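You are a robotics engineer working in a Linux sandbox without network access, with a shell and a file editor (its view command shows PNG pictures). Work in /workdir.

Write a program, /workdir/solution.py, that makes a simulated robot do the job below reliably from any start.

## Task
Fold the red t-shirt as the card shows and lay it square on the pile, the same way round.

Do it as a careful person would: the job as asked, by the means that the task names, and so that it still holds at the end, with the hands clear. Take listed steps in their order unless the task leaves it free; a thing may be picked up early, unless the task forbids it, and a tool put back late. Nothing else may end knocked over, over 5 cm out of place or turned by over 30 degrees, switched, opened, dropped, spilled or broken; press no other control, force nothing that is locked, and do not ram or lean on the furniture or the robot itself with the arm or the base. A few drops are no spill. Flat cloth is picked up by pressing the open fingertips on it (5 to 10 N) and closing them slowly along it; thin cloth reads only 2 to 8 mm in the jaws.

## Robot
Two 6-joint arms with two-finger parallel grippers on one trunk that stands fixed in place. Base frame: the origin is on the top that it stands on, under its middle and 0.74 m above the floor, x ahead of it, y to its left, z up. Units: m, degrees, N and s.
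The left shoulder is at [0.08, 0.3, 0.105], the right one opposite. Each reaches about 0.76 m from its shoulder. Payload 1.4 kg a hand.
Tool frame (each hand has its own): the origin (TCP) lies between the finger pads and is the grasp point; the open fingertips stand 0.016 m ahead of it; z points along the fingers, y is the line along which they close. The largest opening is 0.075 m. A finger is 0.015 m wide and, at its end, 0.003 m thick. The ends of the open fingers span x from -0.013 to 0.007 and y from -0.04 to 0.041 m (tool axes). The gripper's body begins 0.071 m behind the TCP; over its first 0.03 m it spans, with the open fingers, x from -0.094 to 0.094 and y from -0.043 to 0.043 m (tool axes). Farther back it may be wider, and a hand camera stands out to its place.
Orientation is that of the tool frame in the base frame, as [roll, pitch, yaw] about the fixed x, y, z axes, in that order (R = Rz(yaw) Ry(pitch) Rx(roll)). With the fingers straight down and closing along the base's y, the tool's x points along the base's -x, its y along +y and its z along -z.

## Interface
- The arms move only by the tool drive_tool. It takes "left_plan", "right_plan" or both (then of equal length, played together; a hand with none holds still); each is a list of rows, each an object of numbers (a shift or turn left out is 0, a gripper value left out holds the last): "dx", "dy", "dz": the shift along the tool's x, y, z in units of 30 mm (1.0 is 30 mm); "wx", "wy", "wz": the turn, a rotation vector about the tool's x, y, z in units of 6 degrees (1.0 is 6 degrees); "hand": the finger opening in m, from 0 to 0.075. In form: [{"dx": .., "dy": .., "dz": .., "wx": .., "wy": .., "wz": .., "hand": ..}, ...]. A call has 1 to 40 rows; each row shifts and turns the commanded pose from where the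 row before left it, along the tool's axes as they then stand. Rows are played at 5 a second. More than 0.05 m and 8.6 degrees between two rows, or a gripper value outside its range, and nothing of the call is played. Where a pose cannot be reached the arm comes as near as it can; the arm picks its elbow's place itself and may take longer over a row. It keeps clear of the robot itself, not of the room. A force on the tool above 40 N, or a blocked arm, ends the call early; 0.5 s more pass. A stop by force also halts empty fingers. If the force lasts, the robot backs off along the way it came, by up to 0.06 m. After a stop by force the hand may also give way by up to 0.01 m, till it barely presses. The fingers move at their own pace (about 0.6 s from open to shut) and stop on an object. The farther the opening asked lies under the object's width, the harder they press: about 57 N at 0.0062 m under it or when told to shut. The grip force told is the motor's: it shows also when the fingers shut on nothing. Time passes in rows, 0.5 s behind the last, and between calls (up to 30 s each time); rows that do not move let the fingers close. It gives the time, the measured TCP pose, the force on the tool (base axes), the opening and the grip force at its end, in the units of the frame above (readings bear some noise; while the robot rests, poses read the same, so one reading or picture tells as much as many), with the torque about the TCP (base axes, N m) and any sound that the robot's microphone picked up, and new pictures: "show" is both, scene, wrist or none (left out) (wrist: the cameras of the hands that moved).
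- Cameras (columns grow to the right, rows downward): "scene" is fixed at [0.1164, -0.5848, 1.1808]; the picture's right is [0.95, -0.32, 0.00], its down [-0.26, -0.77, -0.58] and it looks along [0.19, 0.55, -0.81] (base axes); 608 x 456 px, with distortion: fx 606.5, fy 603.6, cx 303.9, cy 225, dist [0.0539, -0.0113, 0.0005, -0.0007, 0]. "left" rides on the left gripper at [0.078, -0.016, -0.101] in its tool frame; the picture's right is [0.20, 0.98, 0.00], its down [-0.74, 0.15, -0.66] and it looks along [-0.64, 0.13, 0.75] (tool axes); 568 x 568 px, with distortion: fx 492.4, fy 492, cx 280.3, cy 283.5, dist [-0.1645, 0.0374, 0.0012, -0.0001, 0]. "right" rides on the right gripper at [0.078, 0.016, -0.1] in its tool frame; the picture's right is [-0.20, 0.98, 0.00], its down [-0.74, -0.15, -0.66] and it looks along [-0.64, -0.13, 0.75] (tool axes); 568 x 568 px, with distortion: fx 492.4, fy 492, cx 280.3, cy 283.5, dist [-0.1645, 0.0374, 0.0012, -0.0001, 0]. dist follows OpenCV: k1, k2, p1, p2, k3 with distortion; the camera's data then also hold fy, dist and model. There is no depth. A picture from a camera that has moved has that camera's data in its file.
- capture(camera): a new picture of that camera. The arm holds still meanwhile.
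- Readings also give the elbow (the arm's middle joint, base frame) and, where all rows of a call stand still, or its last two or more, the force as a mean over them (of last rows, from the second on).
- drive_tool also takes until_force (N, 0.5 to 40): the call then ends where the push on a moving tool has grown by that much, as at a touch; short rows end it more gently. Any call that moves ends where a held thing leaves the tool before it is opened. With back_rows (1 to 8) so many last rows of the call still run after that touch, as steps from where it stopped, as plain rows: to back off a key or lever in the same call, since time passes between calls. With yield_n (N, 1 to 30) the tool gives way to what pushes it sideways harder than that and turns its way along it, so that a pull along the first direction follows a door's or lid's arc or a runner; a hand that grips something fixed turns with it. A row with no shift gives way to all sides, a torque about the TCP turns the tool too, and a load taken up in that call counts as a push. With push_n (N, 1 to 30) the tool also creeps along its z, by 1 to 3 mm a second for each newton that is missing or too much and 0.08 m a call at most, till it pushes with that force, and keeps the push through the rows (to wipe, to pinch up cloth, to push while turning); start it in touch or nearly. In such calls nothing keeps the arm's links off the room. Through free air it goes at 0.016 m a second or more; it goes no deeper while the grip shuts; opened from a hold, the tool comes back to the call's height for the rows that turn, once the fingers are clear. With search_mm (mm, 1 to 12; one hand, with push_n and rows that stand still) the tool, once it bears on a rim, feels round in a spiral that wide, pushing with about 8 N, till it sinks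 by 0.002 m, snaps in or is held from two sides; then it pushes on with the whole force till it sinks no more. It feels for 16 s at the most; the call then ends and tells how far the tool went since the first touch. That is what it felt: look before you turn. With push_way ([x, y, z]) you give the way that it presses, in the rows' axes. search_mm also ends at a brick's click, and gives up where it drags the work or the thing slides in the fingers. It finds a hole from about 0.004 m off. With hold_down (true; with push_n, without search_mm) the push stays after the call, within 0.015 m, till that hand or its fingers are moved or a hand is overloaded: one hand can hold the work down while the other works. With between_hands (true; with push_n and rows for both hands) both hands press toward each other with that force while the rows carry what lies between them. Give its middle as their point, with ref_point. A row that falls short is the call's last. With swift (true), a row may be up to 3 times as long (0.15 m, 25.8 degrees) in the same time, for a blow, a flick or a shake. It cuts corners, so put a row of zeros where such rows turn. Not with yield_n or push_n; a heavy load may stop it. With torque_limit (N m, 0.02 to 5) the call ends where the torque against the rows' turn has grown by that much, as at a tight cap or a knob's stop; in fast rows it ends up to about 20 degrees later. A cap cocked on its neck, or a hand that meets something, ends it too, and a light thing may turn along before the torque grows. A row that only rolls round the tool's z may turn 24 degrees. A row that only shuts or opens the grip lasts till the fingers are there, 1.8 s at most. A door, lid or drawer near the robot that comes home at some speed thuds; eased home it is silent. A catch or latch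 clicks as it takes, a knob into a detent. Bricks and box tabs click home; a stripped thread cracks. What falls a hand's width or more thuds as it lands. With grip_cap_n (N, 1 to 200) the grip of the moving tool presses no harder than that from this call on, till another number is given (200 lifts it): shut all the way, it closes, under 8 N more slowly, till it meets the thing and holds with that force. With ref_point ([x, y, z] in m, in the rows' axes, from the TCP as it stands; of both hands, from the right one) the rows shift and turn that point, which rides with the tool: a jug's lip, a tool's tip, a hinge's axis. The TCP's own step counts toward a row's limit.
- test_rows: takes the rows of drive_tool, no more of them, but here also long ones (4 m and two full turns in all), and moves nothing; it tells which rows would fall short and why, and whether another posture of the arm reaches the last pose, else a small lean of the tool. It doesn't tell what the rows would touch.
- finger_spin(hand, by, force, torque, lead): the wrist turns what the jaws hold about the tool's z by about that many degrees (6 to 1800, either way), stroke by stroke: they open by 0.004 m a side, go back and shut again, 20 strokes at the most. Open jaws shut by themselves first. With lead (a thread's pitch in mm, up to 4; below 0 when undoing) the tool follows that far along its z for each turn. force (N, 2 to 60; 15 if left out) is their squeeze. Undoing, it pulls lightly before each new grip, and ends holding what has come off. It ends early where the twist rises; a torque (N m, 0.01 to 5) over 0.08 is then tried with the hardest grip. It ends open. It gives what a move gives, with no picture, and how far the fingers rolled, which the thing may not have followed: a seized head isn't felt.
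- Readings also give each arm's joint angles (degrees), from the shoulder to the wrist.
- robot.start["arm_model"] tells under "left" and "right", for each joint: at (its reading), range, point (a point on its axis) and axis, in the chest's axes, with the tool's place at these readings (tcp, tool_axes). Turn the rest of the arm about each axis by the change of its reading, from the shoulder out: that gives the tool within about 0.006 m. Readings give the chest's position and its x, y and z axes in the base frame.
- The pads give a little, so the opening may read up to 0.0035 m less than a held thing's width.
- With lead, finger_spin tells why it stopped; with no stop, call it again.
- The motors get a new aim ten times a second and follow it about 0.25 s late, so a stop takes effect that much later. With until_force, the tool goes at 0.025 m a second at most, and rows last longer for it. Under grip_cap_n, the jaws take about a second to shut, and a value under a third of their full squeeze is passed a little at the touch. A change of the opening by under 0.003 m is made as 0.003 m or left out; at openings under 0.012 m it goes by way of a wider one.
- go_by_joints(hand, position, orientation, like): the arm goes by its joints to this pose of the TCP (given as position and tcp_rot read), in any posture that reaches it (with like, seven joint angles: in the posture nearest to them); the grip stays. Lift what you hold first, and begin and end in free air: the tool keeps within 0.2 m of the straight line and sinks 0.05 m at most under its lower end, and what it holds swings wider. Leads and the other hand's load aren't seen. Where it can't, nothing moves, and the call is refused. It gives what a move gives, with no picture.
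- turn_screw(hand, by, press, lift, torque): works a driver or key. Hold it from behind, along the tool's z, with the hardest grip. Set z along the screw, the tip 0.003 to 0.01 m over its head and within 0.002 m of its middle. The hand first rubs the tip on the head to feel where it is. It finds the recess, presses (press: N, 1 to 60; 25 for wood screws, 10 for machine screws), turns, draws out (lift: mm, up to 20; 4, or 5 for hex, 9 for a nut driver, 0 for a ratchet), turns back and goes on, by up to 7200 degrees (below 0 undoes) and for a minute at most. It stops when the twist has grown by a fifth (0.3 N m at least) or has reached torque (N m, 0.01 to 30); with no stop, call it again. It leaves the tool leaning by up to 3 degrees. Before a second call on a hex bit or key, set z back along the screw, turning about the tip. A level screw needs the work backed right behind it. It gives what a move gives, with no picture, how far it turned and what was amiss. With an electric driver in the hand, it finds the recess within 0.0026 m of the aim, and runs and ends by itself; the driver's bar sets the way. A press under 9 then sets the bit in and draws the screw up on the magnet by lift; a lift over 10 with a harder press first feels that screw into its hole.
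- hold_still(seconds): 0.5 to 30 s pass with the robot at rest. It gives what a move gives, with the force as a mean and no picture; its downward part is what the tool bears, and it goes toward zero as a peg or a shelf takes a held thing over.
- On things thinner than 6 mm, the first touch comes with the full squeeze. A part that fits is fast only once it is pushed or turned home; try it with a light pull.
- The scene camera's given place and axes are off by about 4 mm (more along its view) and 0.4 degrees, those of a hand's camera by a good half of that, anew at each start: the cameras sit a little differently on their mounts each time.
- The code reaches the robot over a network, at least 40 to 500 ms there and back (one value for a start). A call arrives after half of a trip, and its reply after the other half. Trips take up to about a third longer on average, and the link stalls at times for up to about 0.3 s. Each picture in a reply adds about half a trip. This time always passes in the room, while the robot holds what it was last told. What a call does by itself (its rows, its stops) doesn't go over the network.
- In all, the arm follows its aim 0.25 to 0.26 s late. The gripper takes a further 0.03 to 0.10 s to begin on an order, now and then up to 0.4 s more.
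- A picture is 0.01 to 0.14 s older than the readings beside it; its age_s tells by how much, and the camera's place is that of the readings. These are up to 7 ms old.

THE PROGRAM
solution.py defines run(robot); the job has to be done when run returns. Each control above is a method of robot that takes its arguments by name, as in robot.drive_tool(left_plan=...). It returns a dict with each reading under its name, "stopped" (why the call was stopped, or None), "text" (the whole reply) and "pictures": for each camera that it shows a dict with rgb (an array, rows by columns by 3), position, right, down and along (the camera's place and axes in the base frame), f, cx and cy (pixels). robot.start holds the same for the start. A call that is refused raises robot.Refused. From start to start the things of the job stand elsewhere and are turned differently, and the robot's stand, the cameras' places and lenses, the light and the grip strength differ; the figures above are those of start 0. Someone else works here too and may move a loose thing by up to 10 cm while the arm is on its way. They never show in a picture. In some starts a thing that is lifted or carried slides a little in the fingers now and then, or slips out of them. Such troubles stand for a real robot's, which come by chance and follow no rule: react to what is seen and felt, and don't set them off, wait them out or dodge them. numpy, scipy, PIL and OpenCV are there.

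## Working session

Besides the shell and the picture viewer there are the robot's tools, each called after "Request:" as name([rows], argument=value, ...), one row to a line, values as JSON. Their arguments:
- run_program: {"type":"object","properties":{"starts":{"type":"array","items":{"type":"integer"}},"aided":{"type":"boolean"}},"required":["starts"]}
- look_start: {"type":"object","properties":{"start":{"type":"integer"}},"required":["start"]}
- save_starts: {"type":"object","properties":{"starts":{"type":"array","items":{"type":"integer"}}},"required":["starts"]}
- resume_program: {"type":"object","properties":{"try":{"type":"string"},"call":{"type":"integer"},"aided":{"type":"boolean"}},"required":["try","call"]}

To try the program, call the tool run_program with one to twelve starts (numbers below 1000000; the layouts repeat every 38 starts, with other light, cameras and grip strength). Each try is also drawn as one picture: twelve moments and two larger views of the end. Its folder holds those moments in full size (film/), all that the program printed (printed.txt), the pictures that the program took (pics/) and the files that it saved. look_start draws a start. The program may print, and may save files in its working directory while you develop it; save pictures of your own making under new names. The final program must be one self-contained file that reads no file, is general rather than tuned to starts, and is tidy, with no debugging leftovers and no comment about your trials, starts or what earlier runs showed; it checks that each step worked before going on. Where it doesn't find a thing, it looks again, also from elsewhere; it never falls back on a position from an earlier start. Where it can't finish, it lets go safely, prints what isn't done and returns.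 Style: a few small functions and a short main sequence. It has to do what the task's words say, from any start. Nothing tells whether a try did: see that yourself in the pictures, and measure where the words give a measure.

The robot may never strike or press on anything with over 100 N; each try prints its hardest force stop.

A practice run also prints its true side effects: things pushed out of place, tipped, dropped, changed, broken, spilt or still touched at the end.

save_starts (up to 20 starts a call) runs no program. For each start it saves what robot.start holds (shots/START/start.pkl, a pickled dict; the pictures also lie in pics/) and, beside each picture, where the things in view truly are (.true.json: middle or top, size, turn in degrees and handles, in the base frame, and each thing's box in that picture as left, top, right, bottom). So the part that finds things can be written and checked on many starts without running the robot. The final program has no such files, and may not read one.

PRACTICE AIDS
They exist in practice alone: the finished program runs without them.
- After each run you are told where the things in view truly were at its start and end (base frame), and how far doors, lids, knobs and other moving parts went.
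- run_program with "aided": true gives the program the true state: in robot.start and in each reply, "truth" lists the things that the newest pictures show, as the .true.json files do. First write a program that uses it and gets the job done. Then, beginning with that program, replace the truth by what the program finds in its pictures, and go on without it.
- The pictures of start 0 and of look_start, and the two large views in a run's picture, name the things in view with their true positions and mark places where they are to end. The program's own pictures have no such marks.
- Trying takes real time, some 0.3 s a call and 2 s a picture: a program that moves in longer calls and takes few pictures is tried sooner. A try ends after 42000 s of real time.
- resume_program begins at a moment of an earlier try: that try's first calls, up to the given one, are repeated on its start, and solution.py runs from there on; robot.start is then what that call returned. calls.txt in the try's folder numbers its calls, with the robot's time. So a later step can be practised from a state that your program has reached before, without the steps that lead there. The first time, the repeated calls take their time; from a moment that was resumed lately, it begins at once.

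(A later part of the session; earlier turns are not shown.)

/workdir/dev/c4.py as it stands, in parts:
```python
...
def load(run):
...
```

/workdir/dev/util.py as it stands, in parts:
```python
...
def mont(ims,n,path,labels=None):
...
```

```bash
cd /workdir/dev; cat job.py E4.py
```

```text
from see import *
import troom
OPT={}
def survey(A,z=0.004):
    q=A.quiet;A.quiet=True;V=[]
    A.go({**PARK,'lo':0.075,'ro':0.075},tag='park',show='scene')
    for h in HANDS:
        for v in VIEWS[:3]: A.go({h:mirror(h,v)},tag='view',show='wrist');V.append(A.view(h))
        A.go({h:PARK[h]},tag='park')
    A.quiet=q;A.save();return silhouette(V,z)
def truth(A):
    for l in A.log[::-1]:
        t=thing(l[1]) if l[1].get('truth') and l[1]['pictures'] else None
        if t: print('   truth',*[np.round(np.array(x)*1000).astype(int).tolist() for x in t['own_corners']+[t['neck']]],t['lies_open'],t['top_z']); return np.array(t['own_corners']+[t['neck']])
class Failed(Exception): pass
def step(hands,P,R,**k): return {**{h:(P[i],R[i]) for i,h in enumerate(hands)},**k}
def jaws(hands,o): return {h[0]+'o':o for h in hands}
def pinch(A,hands,P,R,o=0.036,force=6,slide=0):
    A.go({**{h:A.solve(h,P[0,i],R[0,i])[0] for i,h in enumerate(hands)},**jaws(hands,o)},tag='hover',show='wrist')
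    A.go(step(hands,P[1]+0.03*UP,R[1],v=0.2),step(hands,P[1]+0.002*UP,R[1],n=2),step(hands,P[1],R[1],n=1,press=force),tag='down',show='wrist')
    if np.any(slide):
        A.go(*[step(hands,P[1]+slide*f,R[1],n=2,press=force,**jaws(hands,max(o*(1-f),0.014))) for f in(1/3,2/3,1)],tag='slide')
    A.go(jaws(hands,0),step(hands,P[1]+slide+0.02*UP,R[1],n=2),tag='close',show='wrist')
    return all(A.last[h+'_opening']>0.001 for h in hands)
def follow(A,hands,P,R,v=0.15,tag='move',show='scene'): A.go(*[step(hands,p,r,v=v,w=60) for p,r in zip(P,R)],tag=tag,show=show)
def let_go(A,hands,P,R,o=0.02):
    A.go(jaws(hands,o),step(hands,P[-2],R[-2],v=.08),step(hands,P[-1],R[-1]),tag='let go',show='wrist')
def span(A): return norm(A.tip('left')-A.tip('right'))
def checked(c,P,R):
    print('   plan %.1f'%c.sum(),c.round(0).astype(int) if c.sum()>25 else '')
    if c.max()>150: raise Failed('plan')
    return P,R
def narrowed(P,w):
    m=P.mean(-2,keepdims=True);return m+unit(P-m)*w/2
def tighten(A,P,R,w,step=0.015,lag=0.012):
    A.quiet=True
    for w in np.arange(w,w+0.16,step):
        follow(A,HANDS,[narrowed(P,w)],[R],0.2,'taut','none')
        if w-span(A)>lag: break
    A.quiet=False;print('   taut %.3f %.3f'%(w,span(A)));return span(A)
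def shake(A,P,R):
    n=np.cross(UP,unit(P[0]-P[1]))
    A.go(*[step(HANDS,P+0.055*k*n,R,n=1) for k in(1,-1,1,-1,1,-1,0)],{'n':5},tag='shake',show='scene')
def hang_and_lay(A,room,P0,yaw0,path,o=0.036,slack=15,least=0):
    """pinch at P0, lift, and lay along path; yaw0 is the fingers' heading at the pinch"""
    w=norm(path[0,0]-path[0,1]);w0=min(norm(P0[0]-P0[1]),w)
    P=np.r_[[P0],[narrowed(0.65*P0*[1,1,0]+0.35*path[0]*[1,1,0]+0.5*path[0,0,2]*UP,w0)],path];a=np.unwrap(bearing(P[:,0]-P[:,1]),period=360)
    P,R=checked(*plan(room,HANDS,P,yaw0+(a-a[0])[:,None],0.45,slack))
    pinch(A,HANDS,P,R,o);w0=max(w0,w-0.08) if not least else 0.3
    follow(A,HANDS,[P[2],narrowed(P[3],w0)],R[2:4],0.2,'lift','none');w=tighten(A,P[3],R[3],w0+0.015,0.025 if least else 0.015)
    if w<least:
        follow(A,HANDS,[narrowed(P[3],w-0.03)],R[3:4],0.2,'slack');shake(A,narrowed(P[3],w-0.03),R[3]);w=tighten(A,P[3],R[3],w,0.02)
    P=narrowed(P,w-0.002);follow(A,HANDS,P[3:4],R[3:4],0.1,'hang');follow(A,HANDS,P[4:5],R[4:5],0.1,'touch')
    follow(A,HANDS,P[5:-2],R[5:-2],0.13,'lay');let_go(A,HANDS,P,R)
def ordered(P0,*more):
    k=1 if strain(P0[None])<strain(P0[None,::-1]) else -1
    return [x[::k] for x in(P0,)+more]
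def open_by_tips(A,room,P0,out):
    c,g,path=open_place(room,0.44,0.28);path[0,:,2]=0.4;P0,out=ordered(P0,out)
    hang_and_lay(A,room,P0,bearing(out),path,0.045,45,0.41)
def snap(seen,p,n):
    t=np.arange(-0.03,0.03,0.001);inside=sample(seen['depth'],p+t[:,None]*n)>0
    return p+t[inside.argmax()]*n if inside.any() else p
def lay_by_hem(A,room,seen,hem):
    n=toward(hem[2]);P0,=ordered(np.array([snap(seen,p,n)+0.01*n for p in put(hem,[(0,.13),(0,-.13)])]))
    c,g,pleat,path=flat_place(room);print('   flat %.0f'%c,g.round(2),pleat)
    hang_and_lay(A,room,P0,np.full(2,hem[2]+90),narrowed(path,0.26));return g,pleat
def turn_over(A,room,seen,hem,collar,sides):
    best=[];edge=OPT['shoulder']
    for (s,o),(cost,place) in room['strips'].items():
        if -s not in sides: continue
        n,m=toward(hem[2]),-toward(collar[2]-s*20*edge)
        P0=np.array([snap(seen,put(hem,V(0,-s*STRIP)),n)+0.01*n,snap(seen,put(collar,V(-.017,-s*STRIP)),m)+(0.01 if edge else 0.02)*m])[::o]
        best.append((cost+2*strain(P0[None])+crowding(room,P0,0.04).sum(),s,o,P0,place))
    c,s,o,P0,place=min(best,key=lambda b:b[0]);print('   first %.0f'%c,s,o,place.round(2))
    hang_and_lay(A,room,P0,np.array([hem[2]+90,collar[2]+(90-s*15)*edge])[::o],put(place,first_fold(s))[:,::o]);return place,s
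def fold_first(A,room,seen,g,pleat):
    collar,c1=find(seen,COLLAR,g);hem,c2=find(seen,HEM,np.r_[put(g,V(pleat-LENGTH))[:2],g[2]]);print('   collar',collar.round(3),'%.1f'%(c1*1e3),'hem',hem.round(3),'%.1f'%(c2*1e3))
    return turn_over(A,room,seen,hem,collar,(1,-1))
def extreme(seen,g,direction,zone=lambda p:p[:,0]<1):
    p=(put((0,0,-g[2]),rim(seen['mask'])-g[:2]));p=p[zone(p)];return p[dot(p,V(*direction)).argmax()]
def shifted(g,x,y=0): return np.r_[put(g,V(x,y))[:2],g[2]]
def half_frame(seen,g,s):
    g,c=find(seen,[(-.185,-s*BODY),(-.192,-s*.2),(-.11,-s*.248),(-.044,-s*.145),(0,-s*.056),(-.016,0),(0,s*.056),(-.017,s*STRIP),(-LENGTH,s*STRIP),(-LENGTH,-s*BODY),(-.185,-s*BODY)][::s],g)
    g[:]=find(seen,[(-.04,s*STRIP),(-LENGTH,s*STRIP),(-LENGTH,0)][::s],g,0.025)[0]
    hem=extreme(seen,g,(-1,-s),lambda p:p[:,0]<-.3);cuff=extreme(seen,g,(.3,-s),lambda p:p[:,0]>-.25);print('   half',g.round(3),'%.1f'%(c*1e3),hem.round(3)[:2],cuff.round(3)[:2],extreme(seen,g,(1,0)).round(3)[:2]);return g,hem,cuff
def fold_again(A,room,seen,g,s):
    g,hem,cuff=half_frame(seen,g,s);collar,c=find(seen,COLLAR[:-1] if s>0 else COLLAR[1:],g,0.04);print('   collar',collar.round(3),'%.1f'%(c*1e3))
    side=extreme(seen,g,(0,-s),lambda p:np.abs(p[:,0]+LENGTH-0.04)<0.02)[1]
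    return turn_over(A,room,seen,shifted(g,-LENGTH,side+s*BODY),collar,(-s,))
def fold(A,room,edge,inward,land,v=0.1,lean=0.45,o=0.036):
    """edge points, their inward normals, and where the held points land"""
    P=arc(edge+BITE*inward,land);P[0]=edge+0.01*inward;k=1 if strain(P)<strain(P[:,::-1]) else -1
    P,R=checked(*plan(room,HANDS,P[:,::k],np.tile(bearing(inward[::k])+90,(len(P),1)),lean,15))
    pinch(A,HANDS,P,R,o);follow(A,HANDS,P[2:5],R[2:5],v,'raise','both');follow(A,HANDS,P[5:-2],R[5:-2],v,'fold','both');let_go(A,HANDS,P,R)
def fold_second(A,room,seen,g,s):
    g,hem,cuff=half_frame(seen,g,s);n=toward(g[2]+s*np.array([90,90]));d=OPT['cuff']
    edge=np.array([snap(seen,p,m) for p,m in zip(put(g,[hem+V(.018),cuff+V(-d,s*d*.55)]),n)])
    a=put((0,0,-g[2]),edge+BITE*n-V(*g[:2]));land=a*[1,-1,1]+V(0,-s*(2*STRIP+0.004),.008)
    fold(A,room,edge,n,put(g,land),lean=OPT['lean']);return g
def fold_hem(A,room,seen,g):
    g,c=find(seen,[(-.04,STRIP),(-LENGTH,STRIP),(-LENGTH,-STRIP),(-.04,-STRIP)],g,0.04);end=lambda p:p[:,0]<-.3
    l,r,top=extreme(seen,g,(-1,1),end),extreme(seen,g,(-1,-1),end),extreme(seen,g,(1,0));print('   strip',g.round(3),'%.1f'%(c*1e3),l.round(3)[:2],r.round(3)[:2],top.round(3)[:2])
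    n=toward(g[2]);a=np.array([l+V(0,-.022),r+V(0,.022)]);edge=np.array([snap(seen,p,n) for p in put(g,a)])
    fold(A,room,edge,np.array([n,n]),put(g,(a-a.mean(0))*[0,1,0]+V(top[0]-.025-BITE,0,.02)),0.13);return shifted(g,top[0]-.11)
def flip(A,room,seen,g,target,o=0.06,inset=0.02):
    n=-toward(g[2]);P0,=ordered(np.array([snap(seen,p,n)+inset*n for p in put(g,[(.1,.066),(.1,-.066)])]))
    P,R=checked(*flip_plan(room,g,P0,target,inset+o/2-0.008))
    pinch(A,HANDS,P,R,o,8);follow(A,HANDS,P[2:6],R[2:6],.12,'lift','both');follow(A,HANDS,P[6:-2],R[6:-2],.09,'lay','both');let_go(A,HANDS,P,R,0.025)
def carry(A,room,seen,g,pile,short=0,x=0.03,o=0.046,inset=0.01,tip=8):
    edge=[extreme(seen,g,(0,s),lambda p:np.abs(p[:,0]-x)<0.012)[1]-s*inset for s in(1,-1)]
    P0,=ordered(put(g,[(x,e,0.001) for e in edge]));P,R=checked(*carry_plan(room,g,P0,shifted(pile,0,short),0.042,x,tip))
    pinch(A,HANDS,P,R,o,8);follow(A,HANDS,P[2:3],R[2:3],.1,'lift','both')
    follow(A,HANDS,P[3:6],R[3:6],.12,'carry','both');follow(A,HANDS,P[6:-2],R[6:-2],.06,'lay','both')
    if short:
        let_go(A,['right'],P[:,1:],R[:,1:],0.025);P=P[:,:1]-short*toward(pile[2]+90);follow(A,['left'],[P[-3]+0.004*UP,P[-3]],R[[-3,-3]],.05,'drag','both')
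    let_go(A,HANDS[:P.shape[1]],P,R,0.025)
def look(A,room,h,target,z=0.004):
    V=[];A.go({**PARK,'lo':0.075,'ro':0.075},tag='park',show='scene')
    for q in view_poses(room,h,np.r_[target[:2],z]): A.go({h:q},tag='view',show='wrist');V.append(A.view(h))
    A.go({h:PARK[h]},tag='park');truth(A);A.save();return silhouette(V,z)
def roll(A,room,seen,g,target,z,way,x=0.02,o=0.046,inset=0.01):
    edge=[extreme(seen,g,(0,s),lambda p:np.abs(p[:,0]-x)<0.012)[1]-s*inset for s in(1,-1)]
    P0,=ordered(put(g,[(x,e,0.001) for e in edge]));P,R=checked(*roll_plan(room,g,P0,target,z,x,way))
    pinch(A,HANDS,P,R,o,8);follow(A,HANDS,P[2:5],R[2:5],.1,'lift','both');follow(A,HANDS,P[5:7],R[5:7],.1,'roll','both');follow(A,HANDS,P[7:9],R[7:9],.1,'rolled','both')
    follow(A,HANDS,P[9:11],R[9:11],.1,'carry','both');follow(A,HANDS,P[11:-2],R[11:-2],.06,'lay','both');let_go(A,HANDS,P,R,0.025)
def packet(seen,g):
    g,c=find(seen,box(.22,.18),g);print('   packet',g.round(3),'%.1f'%(c*1e3),*[extreme(seen,g,d).round(3)[:2] for d in((1,0),(-1,0),(0,1),(0,-1))]);return g
def steer(A,room,h,g,target,spot,yaw,z=0.0,force=5,o=0.075):
    """press the open fingertips on the packet at spot and slide it from g to target"""
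    t=np.linspace(0,1,5)[:,None];G=g+t*np.r_[(target-g)[:2],wrap(target[2]-g[2])]
    P=put(G,V(*spot,z))[:,None];P,R=checked(*plan(room,[h],P,G[:,2:]+yaw,0.0,0))
    A.go({h:A.solve(h,P[0,0],R[0,0])[0],**jaws([h],o)},tag='hover')
    A.go(step([h],P[1]+0.03*UP,R[1],v=0.2),step([h],P[1]+0.002*UP,R[1],n=2),step([h],P[1],R[1],n=1,press=force),tag='down',show='wrist')
    A.go(*[step([h],p,r,v=.08,w=40,press=force) for p,r in zip(P[2:-2],R[2:-2])],tag='steer',show='both')
    A.go(step([h],P[-1],R[-3]),tag='up',show='wrist')
def climb(A,room,h,seen,g,pile,o=0.046,inset=0.01,high=0.11):
    edge=extreme(seen,g,(0,-1),lambda p:np.abs(p[:,0])<0.012)[1]+inset
    P=np.r_[put(g,[(0,edge,.001),(0,edge+.015,high)]),put(pile,[(0,.05,high),(0,.02,.075),(0,-.01,.06),(0,edge+.012,.056)])][:,None]
    P,R=checked(*plan(room,[h],P,np.full((len(P),1),pile[2]),0.0,0))
    pinch(A,[h],P,R,o,8);follow(A,[h],P[2:4],R[2:4],.1,'lift','both');follow(A,[h],P[4:-2],R[4:-2],.07,'drag','both');let_go(A,[h],P,R,0.025)
def side_edge(seen,g,s,x,inset=0.01): return put(g,V(x,extreme(seen,g,(0,s),lambda p:np.abs(p[:,0]-x)<0.012)[1]-s*inset,0.001))
def flip_side(A,room,seen,g,target,s=-1,x=(.07,-.075),o=0.046,lean=1.0):
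    P0=np.array([side_edge(seen,g,s,a) for a in x])
    down=put(target,[[V(a,-s*(.07-d),z) for a in x] for d,z in((.2,.2),(.17,.16),(.11,.135),(.06,.085),(.02,.035),(0,.014))])
    P=np.r_[[P0],[P0-s*.03*toward(g[2]+90)+.1*UP],[P0-s*.03*toward(g[2]+90)+.2*UP],down]
    P,R=checked(*plan(room,HANDS,P,turning(P),lean,15))
    pinch(A,HANDS,P,R,o,8);follow(A,HANDS,P[2:5],R[2:5],.12,'lift','both');follow(A,HANDS,P[5:7],R[5:7],.1,'touch','scene');follow(A,HANDS,P[7:-2],R[7:-2],.1,'lay','both');let_go(A,HANDS,P,R,0.025)
def climb(A,room,h,seen,g,pile,o=0.046,inset=0.01,high=0.15):
    P0=side_edge(seen,g,-1,0,inset)
    P=np.r_[[P0],put(g,[(0,-.04,high*.8)]),put(pile,[(0,.08,high),(0,0,high),(0,-.04,.115),(0,-.062,.08),(0,-.07,.062)])][:,None]
    P,R=checked(*plan(room,[h],P,np.full((len(P),1),pile[2]),0.0,0))
    pinch(A,[h],P,R,o,8);follow(A,[h],P[2:4],R[2:4],.1,'lift','both');follow(A,[h],P[4:5],R[4:5],.07,'climb','both');follow(A,[h],P[5:-2],R[5:-2],.07,'lay','both');let_go(A,[h],P,R,0.025)
def by_fold(A,room,h,seen,g,pile,flip,o=0.046,inset=0.01,z=0.042,lean=0.3,tip=0):
    P0=put(g,V(extreme(seen,g,(-1,0),lambda p:np.abs(p[:,1])<0.012)[0]+inset,0,0.001));n=toward(g[2])
    down=put(pile,[(x,0,z+e) for x,e in((.075,.23),(.06,.185),(0,.15),(-.045,.1),(-.075,.05),(-.092,.018))])
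    P=np.r_[[P0,P0+.03*n+.1*UP,P0+.09*n+.2*UP,(P0+.09*n+down[0])*[.5,.5,0]+(z+.23)*UP],down][:,None]
    t=wrap(pile[2]+180*flip-g[2]);yaw=g[2]+90+t*np.r_[0,0,0,.5,np.ones(6)]
    P,R=checked(*plan(room,[h],P,yaw[:,None],lean,0,tip*n))
    pinch(A,[h],P,R,o,8);follow(A,[h],P[2:4],R[2:4],.12,'lift','both');follow(A,[h],P[4:6],R[4:6],.12,'carry','both');follow(A,[h],P[6:8],R[6:8],.08,'touch','both');follow(A,[h],P[8:-2],R[8:-2],.08,'lay','both');let_go(A,[h],P,R,0.03)
def flip_end(A,room,seen,g,target,o=0.05,inset=0.012,lean=1.0,w=0.068):
    P0,=ordered(np.array([put(g,V(extreme(seen,g,(-1,0),lambda p:np.abs(p[:,1]-y)<0.008)[0]+inset,y,0.001)) for y in(w,-w)]));n=toward(g[2])
    s=np.sign(dot(P0[0]-P0[1],toward(g[2]+90)))
    down=put(target,[[V(d-.09,-s*y,z) for y in(w,-w)] for d,z in((.23,.23),(.2,.19),(.13,.155),(.07,.095),(.02,.035),(0,.014))])
    P=np.r_[[P0,P0+.03*n+.1*UP,P0+.06*n+.23*UP],down]
    P,R=checked(*plan(room,HANDS,P,turning(P),lean,15))
    pinch(A,HANDS,P,R,o,8);follow(A,HANDS,P[2:5],R[2:5],.12,'lift','both');follow(A,HANDS,P[5:7],R[5:7],.1,'touch','scene');follow(A,HANDS,P[7:-2],R[7:-2],.1,'lay','both');let_go(A,HANDS,P,R,0.025)
def climb(A,room,h,seen,g,pile,o=0.06,inset=0.018,high=0.12):
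    P0=side_edge(seen,g,-1,0,inset)
    P=np.r_[[P0],put(g,[(0,-.05,high*.9)]),put(pile,[(0,.06,high),(0,-.02,high),(0,-.05,.095),(0,-.062,.075),(0,-.065,.064)])][:,None]
    P,R=checked(*plan(room,[h],P,np.full((len(P),1),pile[2]),0.0,0))
    pinch(A,[h],P,R,o,8);follow(A,[h],P[2:4],R[2:4],.1,'lift','both');follow(A,[h],P[4:5],R[4:5],.07,'climb','both');follow(A,[h],P[5:-2],R[5:-2],.07,'lay','both');let_go(A,[h],P,R,0.025)
import sys; sys.path.insert(0,'/workdir/dev')
from job import *
def main(A):
    n=start_no(); T=troom.LY[n%38]; room=troom.true_room(n); room['strips']=strip_places(room)
    k=[18,16,11,34,26,3,7,13,21,17,8,15].index(n);OPT.update(shoulder=k%2,cuff=(.018,.04)[k//2%2],lean=(.45,.9)[k%3==0]);print(OPT,k)
    t=T['red t-shirt'];c=np.array(t['centre'])
    A.go({**PARK},tag='park'); calibrate(A,c); A.quiet=False;C=truth(A)
    for i in range(3):
        S=turn(UP,bearing(C[2]-C[3])-bearing(V(0.046,0.178)))
        P0=np.array([C[2]+S@[-0.008,0.006,0],C[3]+S@[0.012,-0.014,0]])*[1,1,0];out=np.array([S@[.7,.7,0],S@[.1,-1,0]])
        if i: out=unit(C[2]-C[3])*[[1],[-1]]*[1,1,0];P0=C[2:4]*[1,1,0]-0.015*out
        open_by_tips(A,room,P0,out);seen=survey(A);C=truth(A)
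        mid=(C[2]+C[3])/2;up=np.cross(C[1]-C[0],mid-C[0])[2]>0
        hem,c=find(seen,HEM,np.r_[(C[0]+C[1])[:2]/2,bearing(C[1]-C[0])+(90 if up else -90)]);print('   face up',up,hem.round(3),'%.1f'%(c*1e3))
        if norm(C[0]-C[1])>0.27 and c<0.006: break
    g,pleat=lay_by_hem(A,room,seen,hem);seen=survey(A);truth(A)
    g,s=fold_first(A,room,seen,g,pleat);seen=survey(A);truth(A)
    if up: g,s=fold_again(A,room,seen,g,s);seen=survey(A);truth(A)
    g=fold_second(A,room,seen,g,s);seen=survey(A,0.006);truth(A)
    g=fold_hem(A,room,seen,g);seen=survey(A,0.01);truth(A)
    b=T['folded blue t-shirt'];transfer(A,room,seen,g,np.r_[b['centre'][:2],b['yaw']+90],tip=(5,20)[k//4%2],slide=(0,0.016)[k%3==1])
def run(robot):
    A=Arms(robot)
    try: main(A)
    except Failed as e: print('FAILED',e)
    A.save()
```

```bash
cd /workdir/dev; for f in dry.py rp.py troom.py sq.py sv.py lv.py fake.py fk3.py util.py d1.py; do echo "### $f"; cat $f; done; cat ../solution.py
```

```text
### dry.py
from job import *
import job,sv
class D:
    def go(s,*a,**k):
        for st in a:
            o=[(h[0],st[h][0].round(3),st[h][1][:,2].round(2),st[h][1][:,1].round(1)) for h in HANDS if isinstance(st.get(h),tuple)]
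            if o and k.get('tag') not in('close',) and (k.get('tag')!='down' or 'press' in st): print(k.get('tag'),*[x for y in o for x in y])
    def solve(s,h,p,R): return reach(h,p,R)
    last={'left_opening':1,'right_opening':1}
def setup(n):
    b=troom.LY[n]['folded blue t-shirt'];return troom.true_room(n),np.r_[b['centre'][:2],b['yaw']+90]
### rp.py
from see import *
import troom,sv
from util import mont
def calviews(run):
    L=pickle.load(open(f'/workdir/runs/{run}/log.pkl','rb'));st=L[-1][2];V=[]
    for l in L:
        if l[0]=='cal':
            for h,c in l[1]['pictures'].items():
                if h in HANDS:
                    v={**c,'free':st['free'][h]};p,A=place(v,st['x'][h]);V.append({**v,'position':p,'right':A[:,0],'down':A[:,1],'along':A[:,2]})
    return V
def cloud(V):
    F=[feats(v) for v in V];D=[unit(f[0]@np.array([v['right'],v['down'],v['along']])) for f,v in zip(F,V)];out=[]
    for i in range(len(V)):
        for j in range(i):
            S=F[i][1]@F[j][1].T;k=S.argmax(1);two=np.partition(S,-2,1)[:,-2:];ok=((1-two[:,1])<0.6*(1-two[:,0]))&(S.argmax(0)[k]==np.arange(len(k)))
            a,b=D[i][ok],D[j][k[ok]];t=V[j]['position']-V[i]['position'];n=np.cross(a,b);nn=dot(n,n)+1e-12
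            s,u=dot(np.cross(t,b),n)/nn,dot(np.cross(t,a),n)/nn
            good=(np.abs(n@t)/np.sqrt(nn)<0.004*s)&(nn>0.08**2)&(s>0.1)&(u>0.1)
            out.append(V[i]['position']+a[good]*s[good,None])
    return np.concatenate(out)
if __name__=='__main__':
    ims=[];lab=[]
    for n in (16,11,34,26,3,7,13,8):
        V_=calviews(f'014_start{n}');pickle.dump(V_,open(f'/workdir/tmp/cal{n}.pkl','wb'));t=time.time();P=cloud(V_);room=troom.true_room(n)
        ph=cv2.resize(sv.photo(V_,0),(680,380),interpolation=cv2.INTER_AREA)
        for c in cv2.findContours((cv2.resize(room['cls'],(680,400),interpolation=0)>0).astype(np.uint8),cv2.RETR_LIST,cv2.CHAIN_APPROX_NONE)[0]: cv2.polylines(ph,[c],True,(255,255,0))
        for p in P[P[:,2]>0.03]:
            cv2.circle(ph,tuple((troom.px(p)*2).round().astype(int).tolist()),1,(0,0,255) if p[2]<.08 else (0,255,0) if p[2]<.18 else (255,0,255),-1)
        print(n,len(P),(P[:,2]>.03).sum(),(P[:,2]<-.5).sum(),round(time.time()-t,1));ims.append(ph[:,20:660]);lab.append(n)
    mont(ims,3,'/workdir/tmp/t.png',lab)
### troom.py
from plan import *
LY=pickle.load(open('/workdir/tmp/layouts.pkl','rb'));ED=pickle.load(open('/workdir/tmp/edges.pkl','rb'))
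def px(p): return np.stack([(Y0-p[...,1])/RES,(X0-p[...,0])/RES],-1)
def true_room(n):
    n%=38;t=LY[n];M=np.zeros(SHAPE,np.uint8);X,Y=np.meshgrid(X0-RES*np.arange(SHAPE[0]),Y0-RES*np.arange(SHAPE[1]),indexing='ij');H=np.zeros(SHAPE,np.float32)
    M[((X-Y)/2**.5>ED[n][1]) if n in ED else (X<-0.05)|(X>0.66)]=1
    def f(pose,a,b,v,z):
        r=[px(put(pose,[(s*a/2,u*b/2) for s,u in((1,1),(1,-1),(-1,-1),(-1,1))])).round().astype(np.int32)];cv2.fillPoly(M,r,v);cv2.fillPoly(H,r,z)
    for k,v,z in(('folded blue t-shirt',2,.045),('folded yellow t-shirt',2,.045),('folding card',3,.1),('wash basket',3,.09)):
        if k in t: o=t[k];f(o['centre'][:2]+[o['yaw']],*o['size'][:2],v,z)
    M[np.hypot(X,Y)<0.05]=3
    for s in(1,-1): f((.06,.3*s,0),.07,.2,4,.01);M[np.hypot(X-.06,Y-.3*s)<0.05]=3
    d=lambda m:cv2.distanceTransform(m.astype(np.uint8),cv2.DIST_L2,5)*RES
    return dict(clear=d(M==0)-d(M>0),height=H,cls=M)
def draw(room,polys,scale=1.45):
    im=np.array([[220,220,220],[120,90,40],[60,120,220],[30,30,30],[110,110,110]],np.uint8)[room['cls']]
    for P,col in polys: cv2.polylines(im,[px(P).round().astype(np.int32)],True,col)
    return cv2.resize(im[20:200,50:260],None,fx=scale,fy=scale)
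if __name__=='__main__':
    from util import mont
    ims=[];lab=[]
    for n in [28,6,31,10,25,0,5,16,29,4,33,9,12,18,11]:
        room=true_room(n);polys=[];t=time.time();print(n,end=' ');room['strips']=strip_places(room)
        print(*['%d:%.0f'%(g[2],c) for c,g in room['strips'].values()],end=' ')
        (s,o),(c,g)=min(room['strips'].items(),key=lambda x:x[1][0]);polys.append((put(g,half_outline(s)),(255,0,0)))
        for order,col in((1,(0,160,0)),(-1,(200,0,200))):
            c,g,pl,path=flat_place(room,order);T=TEE.copy();T[T[:,0]<-.4,0]+=pl;polys.append((put(g,T),col));print('| flat %.0f %d %.2f'%(c,g[2],pl),end=' ')
        c,g,path=open_place(room,.44,.28);polys.append((put(g,[(0,.16),(0,-.16),(-.28,-.22),(-.28,.22)]),(0,0,255)));print('| open %.0f %d'%(c,g[2]))
        ims.append(draw(room,polys));lab.append(n)
    print(time.time()-t);mont(ims,5,'/workdir/tmp/t.png',lab)
### sq.py
# sq.py cols scale stages run... : surveys (stages: comma list, negative from the end, or 'a')
from sv import *
cols=int(sys.argv[1]);sc=float(sys.argv[2]);ims=[];lab=[]
for run in sys.argv[5:]:
    run=sys.argv[4]+'_start'+run;G=groups(run)
    for k in (range(len(G)) if sys.argv[3]=='a' else map(int,sys.argv[3].split(','))):
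        if not -len(G)<=k<len(G): continue
        front=int(run.split('start')[1])%38 in(11,26,34)
        ims.append(show({'views':G[k]},crop=(0.58,0.04,0.36,-0.36) if front else (0.58,0.04,0.46,-0.26),scale=sc));lab.append('%s %d'%(run.split('start')[1],k))
mont(ims,cols,'/workdir/tmp/t.png',lab)
### sv.py
from see import *
from util import mont
import sys
def groups(run):
    L=pickle.load(open(f'/workdir/runs/{run}/log.pkl','rb'));G=[[]]
    F={h:unhidden([l[1]['pictures'][h] for l in L if l[0]=='cal' and h in l[1]['pictures']]) for h in HANDS} if any(l[0]=='cal' for l in L) else L[0][2]['free']
    for l in L:
        if l[0]=='view': G[-1]+=[{**c,'free':F[k]} for k,c in l[1]['pictures'].items() if k!='scene']
        elif l[0]!='park' and G[-1]: G.append([])
    return [g for g in G if len(g)>1]
def photo(views,z=0.004):
    t=w=0
    for v in views:
        d=np.minimum(cv2.distanceTransform(np.pad(colours(v)[1].astype(np.uint8),1),cv2.DIST_L2,3)[1:-1,1:-1],150)/150
        k=from_above(v,d,z)[...,None]**4;t=t+from_above(v,v['rgb'],z)*k;w=w+k
    return (t/(w+1e-9)).astype(np.uint8)
def show(seen,polys=(),dots=(),z=0.004,crop=(0.66,0.02,0.5,-0.34),scale=1.25):
    im=cv2.resize(photo(seen['views'],z),None,fx=scale,fy=scale);f=lambda P:(np.stack([Y0-P[...,1],X0-P[...,0]],-1)/FINE*scale+(scale-1)/2).round().astype(np.int32)
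    if seen.get('mask') is not None and seen['mask'].any(): cv2.polylines(im,[f(rim(seen['mask']))],True,(255,255,0))
    for P in polys: cv2.polylines(im,[f(np.asarray(P))],False,(0,255,255))
    for p in dots: cv2.circle(im,tuple(map(int,f(np.asarray(p)))),3,(0,0,255),-1)
    (c0,r0),(c1,r1)=f(np.array([[crop[0],crop[2]],[crop[1],crop[3]]]));return im[r0:r1,c0:c1]
if __name__=='__main__':
    ims=[];lab=[]
    for run in('009_start18','009_start34','010_start34','011_start18','009_start3','009_start49'):
        t=time.time();s=silhouette(groups(run)[-1]);t1=time.time();a,c=find(s,HEM);b,d=find(s,COLLAR);print(run,t1-t,time.time()-t1,s['holes'].sum())
        ims.append(show(s,[put(a,HEM),put(b,COLLAR)]));lab.append('%s %.1f %.1f'%(run,c*1e3,d*1e3))
    mont(ims,3,'/workdir/tmp/t.png',lab)
### lv.py
# lv.py run size cols idx:cam ...
from util import *
import sys
L=pickle.load(open(f'/workdir/runs/{sys.argv[1]}/log.pkl','rb'));sz=int(sys.argv[2]);ims=[];lab=[]
if len(sys.argv)<5: print([(i,l[0],''.join(k[0] for k in l[1]['pictures'])) for i,l in enumerate(L)]);sys.exit()
for a in sys.argv[4:]:
    i,c=int(a[:-1]),{'l':'left','r':'right','s':'scene'}[a[-1]]
    im=L[i][1]['pictures'][c]['rgb'];ims.append(cv2.resize(im,(sz,sz*im.shape[0]//im.shape[1]),interpolation=cv2.INTER_AREA));lab.append(a+' '+L[i][0])
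mont(ims,int(sys.argv[3]),'/workdir/tmp/t.png',lab)
### fake.py
# kinematic stand-in: python3 fake.py start
import sys,os,importlib.util; sys.path.insert(0,'/workdir/dev')
from lib import *
import lib
lib.fit=lambda V:{h:np.zeros(15) for h in HANDS}
class Refused(Exception): pass
class Fake:
    Refused=Refused
    def __init__(s,n):
        s.start=pickle.load(open(f'/workdir/shots/{n%38}/start.pkl','rb')); s.t=0
        s.p={h:(np.array(s.start[h+'_position']),Rot.from_euler('xyz',s.start[h+'_tcp_rot'],degrees=True).as_matrix()) for h in HANDS}; s.o={h:0.075 for h in HANDS}
        s.T=list(pickle.load(open('/workdir/tmp/layouts.pkl','rb'))[n%38].values()); s.start['truth']=s.T
    def reply(s,txt='',pics=()):
        r=dict(time_s=s.t,stopped=None,text=txt,pictures={k:s.start['pictures'][k] for k in pics},truth=s.T)
        for h in HANDS:
            p,R=s.p[h];q,m=ik(h,p+R@TIP,R);g=SIDE[h];j=q*[-g,1,1,1,g,-g]+[0,0,0,0,90,0]
            r.update({h+'_joint angles':np.insert(j,2,0).tolist(),h+'_position':p.tolist(),h+'_contact_force':[0,0,0],h+'_opening':s.o[h]})
        return r
    def drive_tool(s,left_plan=None,right_plan=None,swift=False,show='none',**k):
        P={h:p for h,p in zip(HANDS,(left_plan,right_plan)) if p}; txt=set()
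        for i in range(len(list(P.values())[0])):
            for h in P:
                w=P[h][i];p,R=s.p[h];d=np.array([w.get(a,0) for a in('dx','dy','dz')])*.03;a=np.array([w.get(a,0) for a in('wx','wy','wz')])*6.
                if np.linalg.norm(d)>0.05*(1+2*swift) or np.linalg.norm(a)>8.6*(1+2*swift): raise Refused(f'row {i} {h} {d} {a}')
                s.p[h]=(p+R@d,R@turn(a,1));s.o[h]=w.get('hand',s.o[h])
            B=[]
            for h in HANDS:
                q,m=ik(h,s.p[h][0]+s.p[h][1]@TIP,s.p[h][1]);B.append(balls(h,q))
                if m<-0.5: txt.add(h+' LIMIT')
                if selfgap(B[-1])<0: txt.add(h+' SELF')
            if gap(*B)<0: txt.add('ARMS')
            s.t+=0.2
        s.t+=0.7
        return s.reply('\n'.join(txt),{'none':[],'scene':['scene'],'wrist':list(P),'both':list(P)+['scene']}[show])
if __name__=='__main__':
  for n in map(int,sys.argv[1:]):
    d=f'/tmp/fake/000_start{n}';os.makedirs(d,exist_ok=True);os.chdir(d)
    sp=importlib.util.spec_from_file_location('sol','/workdir/solution.py');m=importlib.util.module_from_spec(sp);sp.loader.exec_module(m)
    F=Fake(n);m.run(F);print('start',n,'time',F.t)
### fk3.py
# dry run with ideal silhouettes
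import sys; sys.path.insert(0,'/workdir/dev')
from fake import *
import job,troom
from see import *
S={}
def synth(poly):
    m=np.zeros(GRID.shape[:2],np.uint8);cv2.fillPoly(m,[(np.stack([Y0-poly[:,1],X0-poly[:,0]],-1)/FINE).round().astype(np.int32)],1);m=m>0
    return dict(mask=m,holes=m&False,depth=depth_in(m),views=[])
def hook(name,f):
    g=getattr(job,name)
    def w(*a,**k): r=g(*a,**k);f(r,a);return r
    setattr(job,name,w)
def s1(r,a):
    g=open_place(a[1],.44,.28)[1];C=put(g,[(0,.16),(0,-.16),(-.28,-.22),(-.28,.22),(-.2,0)]);S['poly']=C[:4];S['C']=C[[1,0,3,2,4]] if S['flip'] else C
def s2(r,a): T=TEE.copy();T[T[:,0]<-.4,0]+=r[1];S['poly']=put(r[0],T)
def s3(r,a): T=TEE.copy();T[:,1]=r[1]*np.minimum(r[1]*T[:,1],STRIP);S['poly']=put(r[0],T)
def s4(r,a): T=TEE.copy();T[:,1]=np.clip(T[:,1],-STRIP,STRIP);S['poly']=put(r,T)
def s5(r,a): S['poly']=put(r,box(.22,.18))
for n,f in zip(('open_by_tips','lay_by_hem','turn_over','fold_second','fold_hem'),(s1,s2,s3,s4,s5)): hook(n,f)
sv=job.survey;job.tighten=lambda A,P,R,w,s=0:norm(P[0]-P[1]);job.silhouette=lambda V,z=0:synth(S['poly'])
tr=job.truth;job.truth=lambda A:S['C'] if 'C' in S else tr(A)
note=Arms.note
def quiet(s,*a,**k): s.quiet=True;note(s,*a,**k)
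Arms.note=quiet;Arms.save=lambda s:0
for a in sys.argv[1:]:
    n=int(a.rstrip('f'));S.clear();S['flip']=a[-1]=='f';d=f'/tmp/fake/000_start{n}';os.makedirs(d,exist_ok=True);os.chdir(d)
    sp=importlib.util.spec_from_file_location('sol','/workdir/solution.py');m=importlib.util.module_from_spec(sp);sp.loader.exec_module(m)
    F=Fake(n);print('START',a);m.run(F);print('time',F.t)
### util.py
import numpy as np, cv2, pickle, json
from PIL import Image
def project(cam,P):
    P=np.asarray(P,float)-np.asarray(cam['position'])
    x=P@np.asarray(cam['right']);y=P@np.asarray(cam['down']);z=P@np.asarray(cam['along'])
    zz=np.maximum(z,1e-3);x=x/zz;y=y/zz
    k1,k2,p1,p2,k3=cam['dist'];r2=x*x+y*y
    g=1+k1*r2+k2*r2*r2+k3*r2**3
    u=cam['cx']+cam['f']*(x*g+2*p1*x*y+p2*(r2+2*x*x));v=cam['cy']+cam['fy']*(y*g+p1*(r2+2*y*y)+2*p2*x*y)
    bad=(z<1e-3)|(r2>1.2)
    return np.stack([np.where(bad,-1e4,u),np.where(bad,-1e4,v)],-1)
def top(cam,xr=(-0.3,0.9),yr=(-0.8,0.9),res=0.003,z=0,grid=0.1):
    xs=np.arange(xr[1],xr[0],-res);ys=np.arange(yr[1],yr[0],-res)
    X,Y=np.meshgrid(xs,ys,indexing='ij')
    uv=project(cam,np.stack([X,Y,np.full_like(X,z)],-1)).astype(np.float32)
    im=cv2.remap(cam['rgb'],uv[...,0],uv[...,1],cv2.INTER_LINEAR)
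    if grid:
      for x in np.arange(-1,1,grid):
        for y in np.arange(-1,1,grid):
            cv2.circle(im,(int(round((yr[1]-y)/res)),int(round((xr[1]-x)/res))),3 if abs(x)+abs(y)<1e-6 else 1,(0,255,255),-1)
    return im
def loadpic(p):
    c=json.load(open(p.replace('.png','.json')));c['rgb']=np.array(Image.open(p).convert('RGB'));return c
def mont(ims,n,path,labels=None):
    h=max(i.shape[0] for i in ims);w=max(i.shape[1] for i in ims)
    M=np.zeros((h*((len(ims)+n-1)//n),w*n,3),np.uint8)
    for k,i in enumerate(ims):
        if i.ndim==2:i=np.dstack([i]*3)
        i=np.ascontiguousarray(i).copy()
        if labels is not None: cv2.putText(i,str(labels[k]),(4,16),0,0.55,(255,255,0),2)
        M[h*(k//n):h*(k//n)+i.shape[0],w*(k%n):w*(k%n)+i.shape[1]]=i
    Image.fromarray(M).save(path)
### d1.py
from rp import *
ims=[];lab=[]
for n in (16,11,34,26,3,7,13,8):
    V_=pickle.load(open(f'/workdir/tmp/cal{n}.pkl','rb'));s=silhouette(V_,0.006);t=troom.LY[n]['red t-shirt'];c=t['centre']
    s['views']=[v for k,v in enumerate(V_) if k%12 in(7,10,11)]
    ims.append(show(s,dots=[np.array(p) for p in t['own_corners'][2:]+[t['neck']]],z=0.01,crop=(c[0]+.15,c[0]-.15,c[1]+.15,c[1]-.15),scale=3));lab.append(n)
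mont(ims,4,'/workdir/tmp/t.png',lab)
import glob
for f in sorted(glob.glob('/workdir/runs/01[234]_start*/log.pkl')):
    L=pickle.load(open(f,'rb'));T={};o=[]
    for i,l in enumerate(L):
        for t in l[1].get('truth') or []:
            if t['name']=='red t-shirt' and any(x[0]=='close' for x in L[:i+1]): continue
            c=np.array(t['centre'])
            if t['name'] in T and norm(c-T[t['name']])>.015: o.append((i,l[0],t['name'][:10],round(norm(c-T[t['name']]),3)))
            T[t['name']]=c
    if o: print(f.split('/')[3],o[:5])
import sys; sys.path.insert(0,'/workdir/dev')
from dry import *
def run(robot):
    A=resume(robot,'014_start18');room,pile=setup(18)
    g=np.array([0.282,0.181,67.8]);t=np.array([.31,.1,160])
    steer(A,room,'left',g,t,(0,0),90);seen=look(A,room,'left',t,0.012);g=packet(seen,t);t=np.array([.39,.1,0])
    flip_end(A,room,seen,g,t);seen=look(A,room,'left',t,0.012);g=packet(seen,t);t=shifted(pile,0,.22)
    steer(A,room,'left',g,t,(0,0),90);seen=look(A,room,'left',t,0.012);g=packet(seen,t)
    climb(A,room,'left',seen,g,pile);packet(look(A,room,'left',pile,0.054),pile)
```

```bash
cd /workdir/dev; sed -i 's/ims.append(show(/ims.append(sv.show(/' d1.py; python3 d1.py
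```

```text
012_start11 [(67, 'hover', 'folding ca', np.float64(0.067)), (68, 'down', 'folding ca', np.float64(0.11)), (71, 'fold', 'folded blu', np.float64(0.034)), (71, 'fold', 'folded yel', np.float64(0.021))]
012_start16 [(33, 'lay', 'folded blu', np.float64(0.025)), (34, 'let go', 'folded blu', np.float64(0.047))]
014_start11 [(40, 'lay', 'folding ca', np.float64(0.127)), (41, 'let go', 'folded blu', np.float64(0.049)), (41, 'let go', 'folded yel', np.float64(0.052)), (51, 'hover', 'folding ca', np.float64(0.071))]
014_start15 [(40, 'lay', 'folding ca', np.float64(0.136)), (41, 'let go', 'folding ca', np.float64(0.018)), (42, 'park', 'folding ca', np.float64(0.019))]
014_start21 [(40, 'lay', 'folding ca', np.float64(0.025))]
014_start7 [(40, 'lay', 'folding ca', np.float64(0.026))]
014_start8 [(40, 'lay', 'folding ca', np.float64(0.138)), (41, 'let go', 'folding ca', np.float64(0.023))]
```

View /workdir/tmp/t.png

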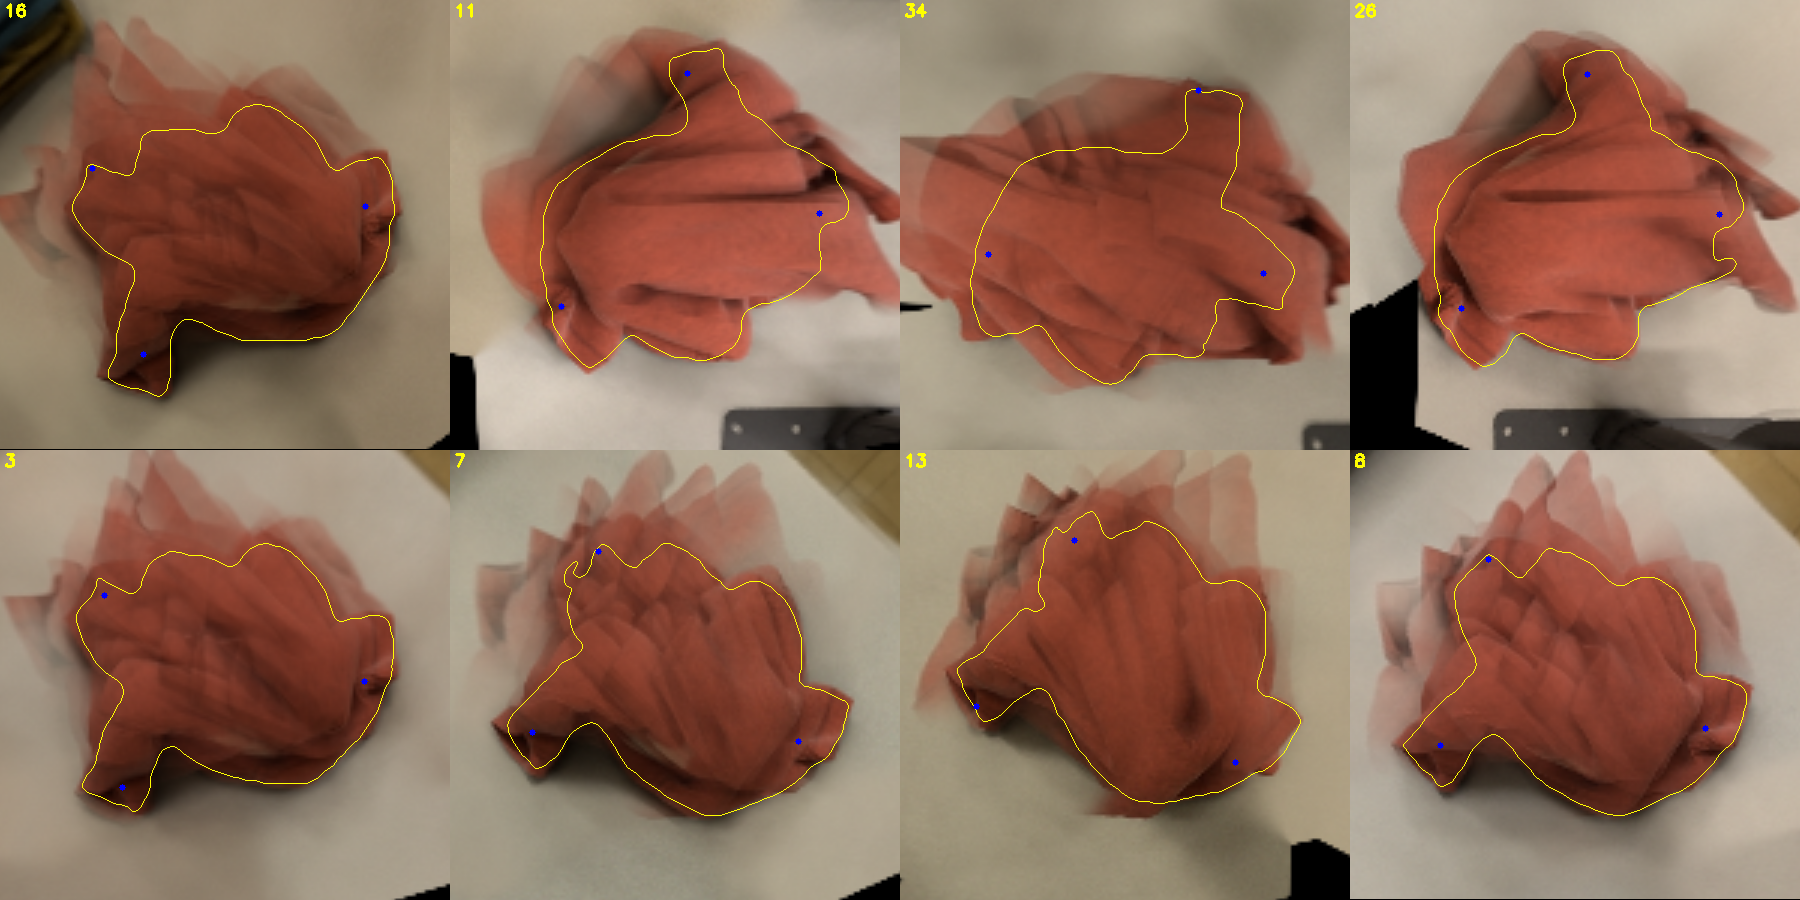

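```bash
cd /workdir/dev; cat > d2.py <<'E'
from util import *
ims=[];lab=[]
for n in (16,11,34,3,13,21):
    L=pickle.load(open(f'/workdir/runs/014_start{n}/log.pkl','rb'))
    l=[l for l in L if 'scene' in l[1]['pictures'] and l[0]=='park'][0]
    ims.append(l[1]['pictures']['scene']['rgb']);lab.append(n)
mont(ims,3,'/workdir/tmp/t.png',lab)
print(l[1].keys()); print(l[1]['text'])
E
python3 d2.py
```

```text
dict_keys(['stopped', 'text', 'time_s', 'left_position', 'left_tcp_rot', 'left_contact_force', 'left_ft_torque', 'left_opening', 'left_grasp_force', 'left_joint angles', 'left_elbow', 'right_position', 'right_tcp_rot', 'right_contact_force', 'right_ft_torque', 'right_opening', 'right_grasp_force', 'right_joint angles', 'right_elbow', "left joints allow a turn about the tool's z of", "right joints allow a turn about the tool's z of", 'chest position', 'chest axes', 'truth', 'pictures'])
time_s: 98.4
left_position: [0.2303, 0.3001, 0.214]
left_tcp_rot: [179.7, 31.1, 179.4]
left_contact_force: [1.2, 0.0, -0.1]
left_ft_torque: [-0.01, 0.04, 0.05]
left_opening: 0.075
left_grasp_force: 0.0
left_joint angles: [0.1, -36.2, 0.0, 110.4, 74.6, 90.0, -0.5]
left_elbow: [-0.0758, 0.3, 0.318]
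right_position: [0.2274, -0.2991, 0.2146]
right_tcp_rot: [-180.0, 30.4, 180.0]
right_contact_force: [-0.8, -0.2, -0.5]
right_ft_torque: [0.0, -0.07, 0.03]
right_opening: 0.0748
right_grasp_force: 0.0
right_joint angles: [0.5, -35.9, 0.0, 109.8, 75.7, 90.2, 0.4]
right_elbow: [-0.0749, -0.3011, 0.3191]
left joints allow a turn about the tool's z of: [140.0, -140.0]
right joints allow a turn about the tool's z of: [140.0, -140.0]
chest position: [0.0001, -0.0001, 0.1051]
chest axes: [[1.0, 0.0, 0.0], [0.0, 1.0, 0.0], [0.0, 0.0, 1.0]]
```

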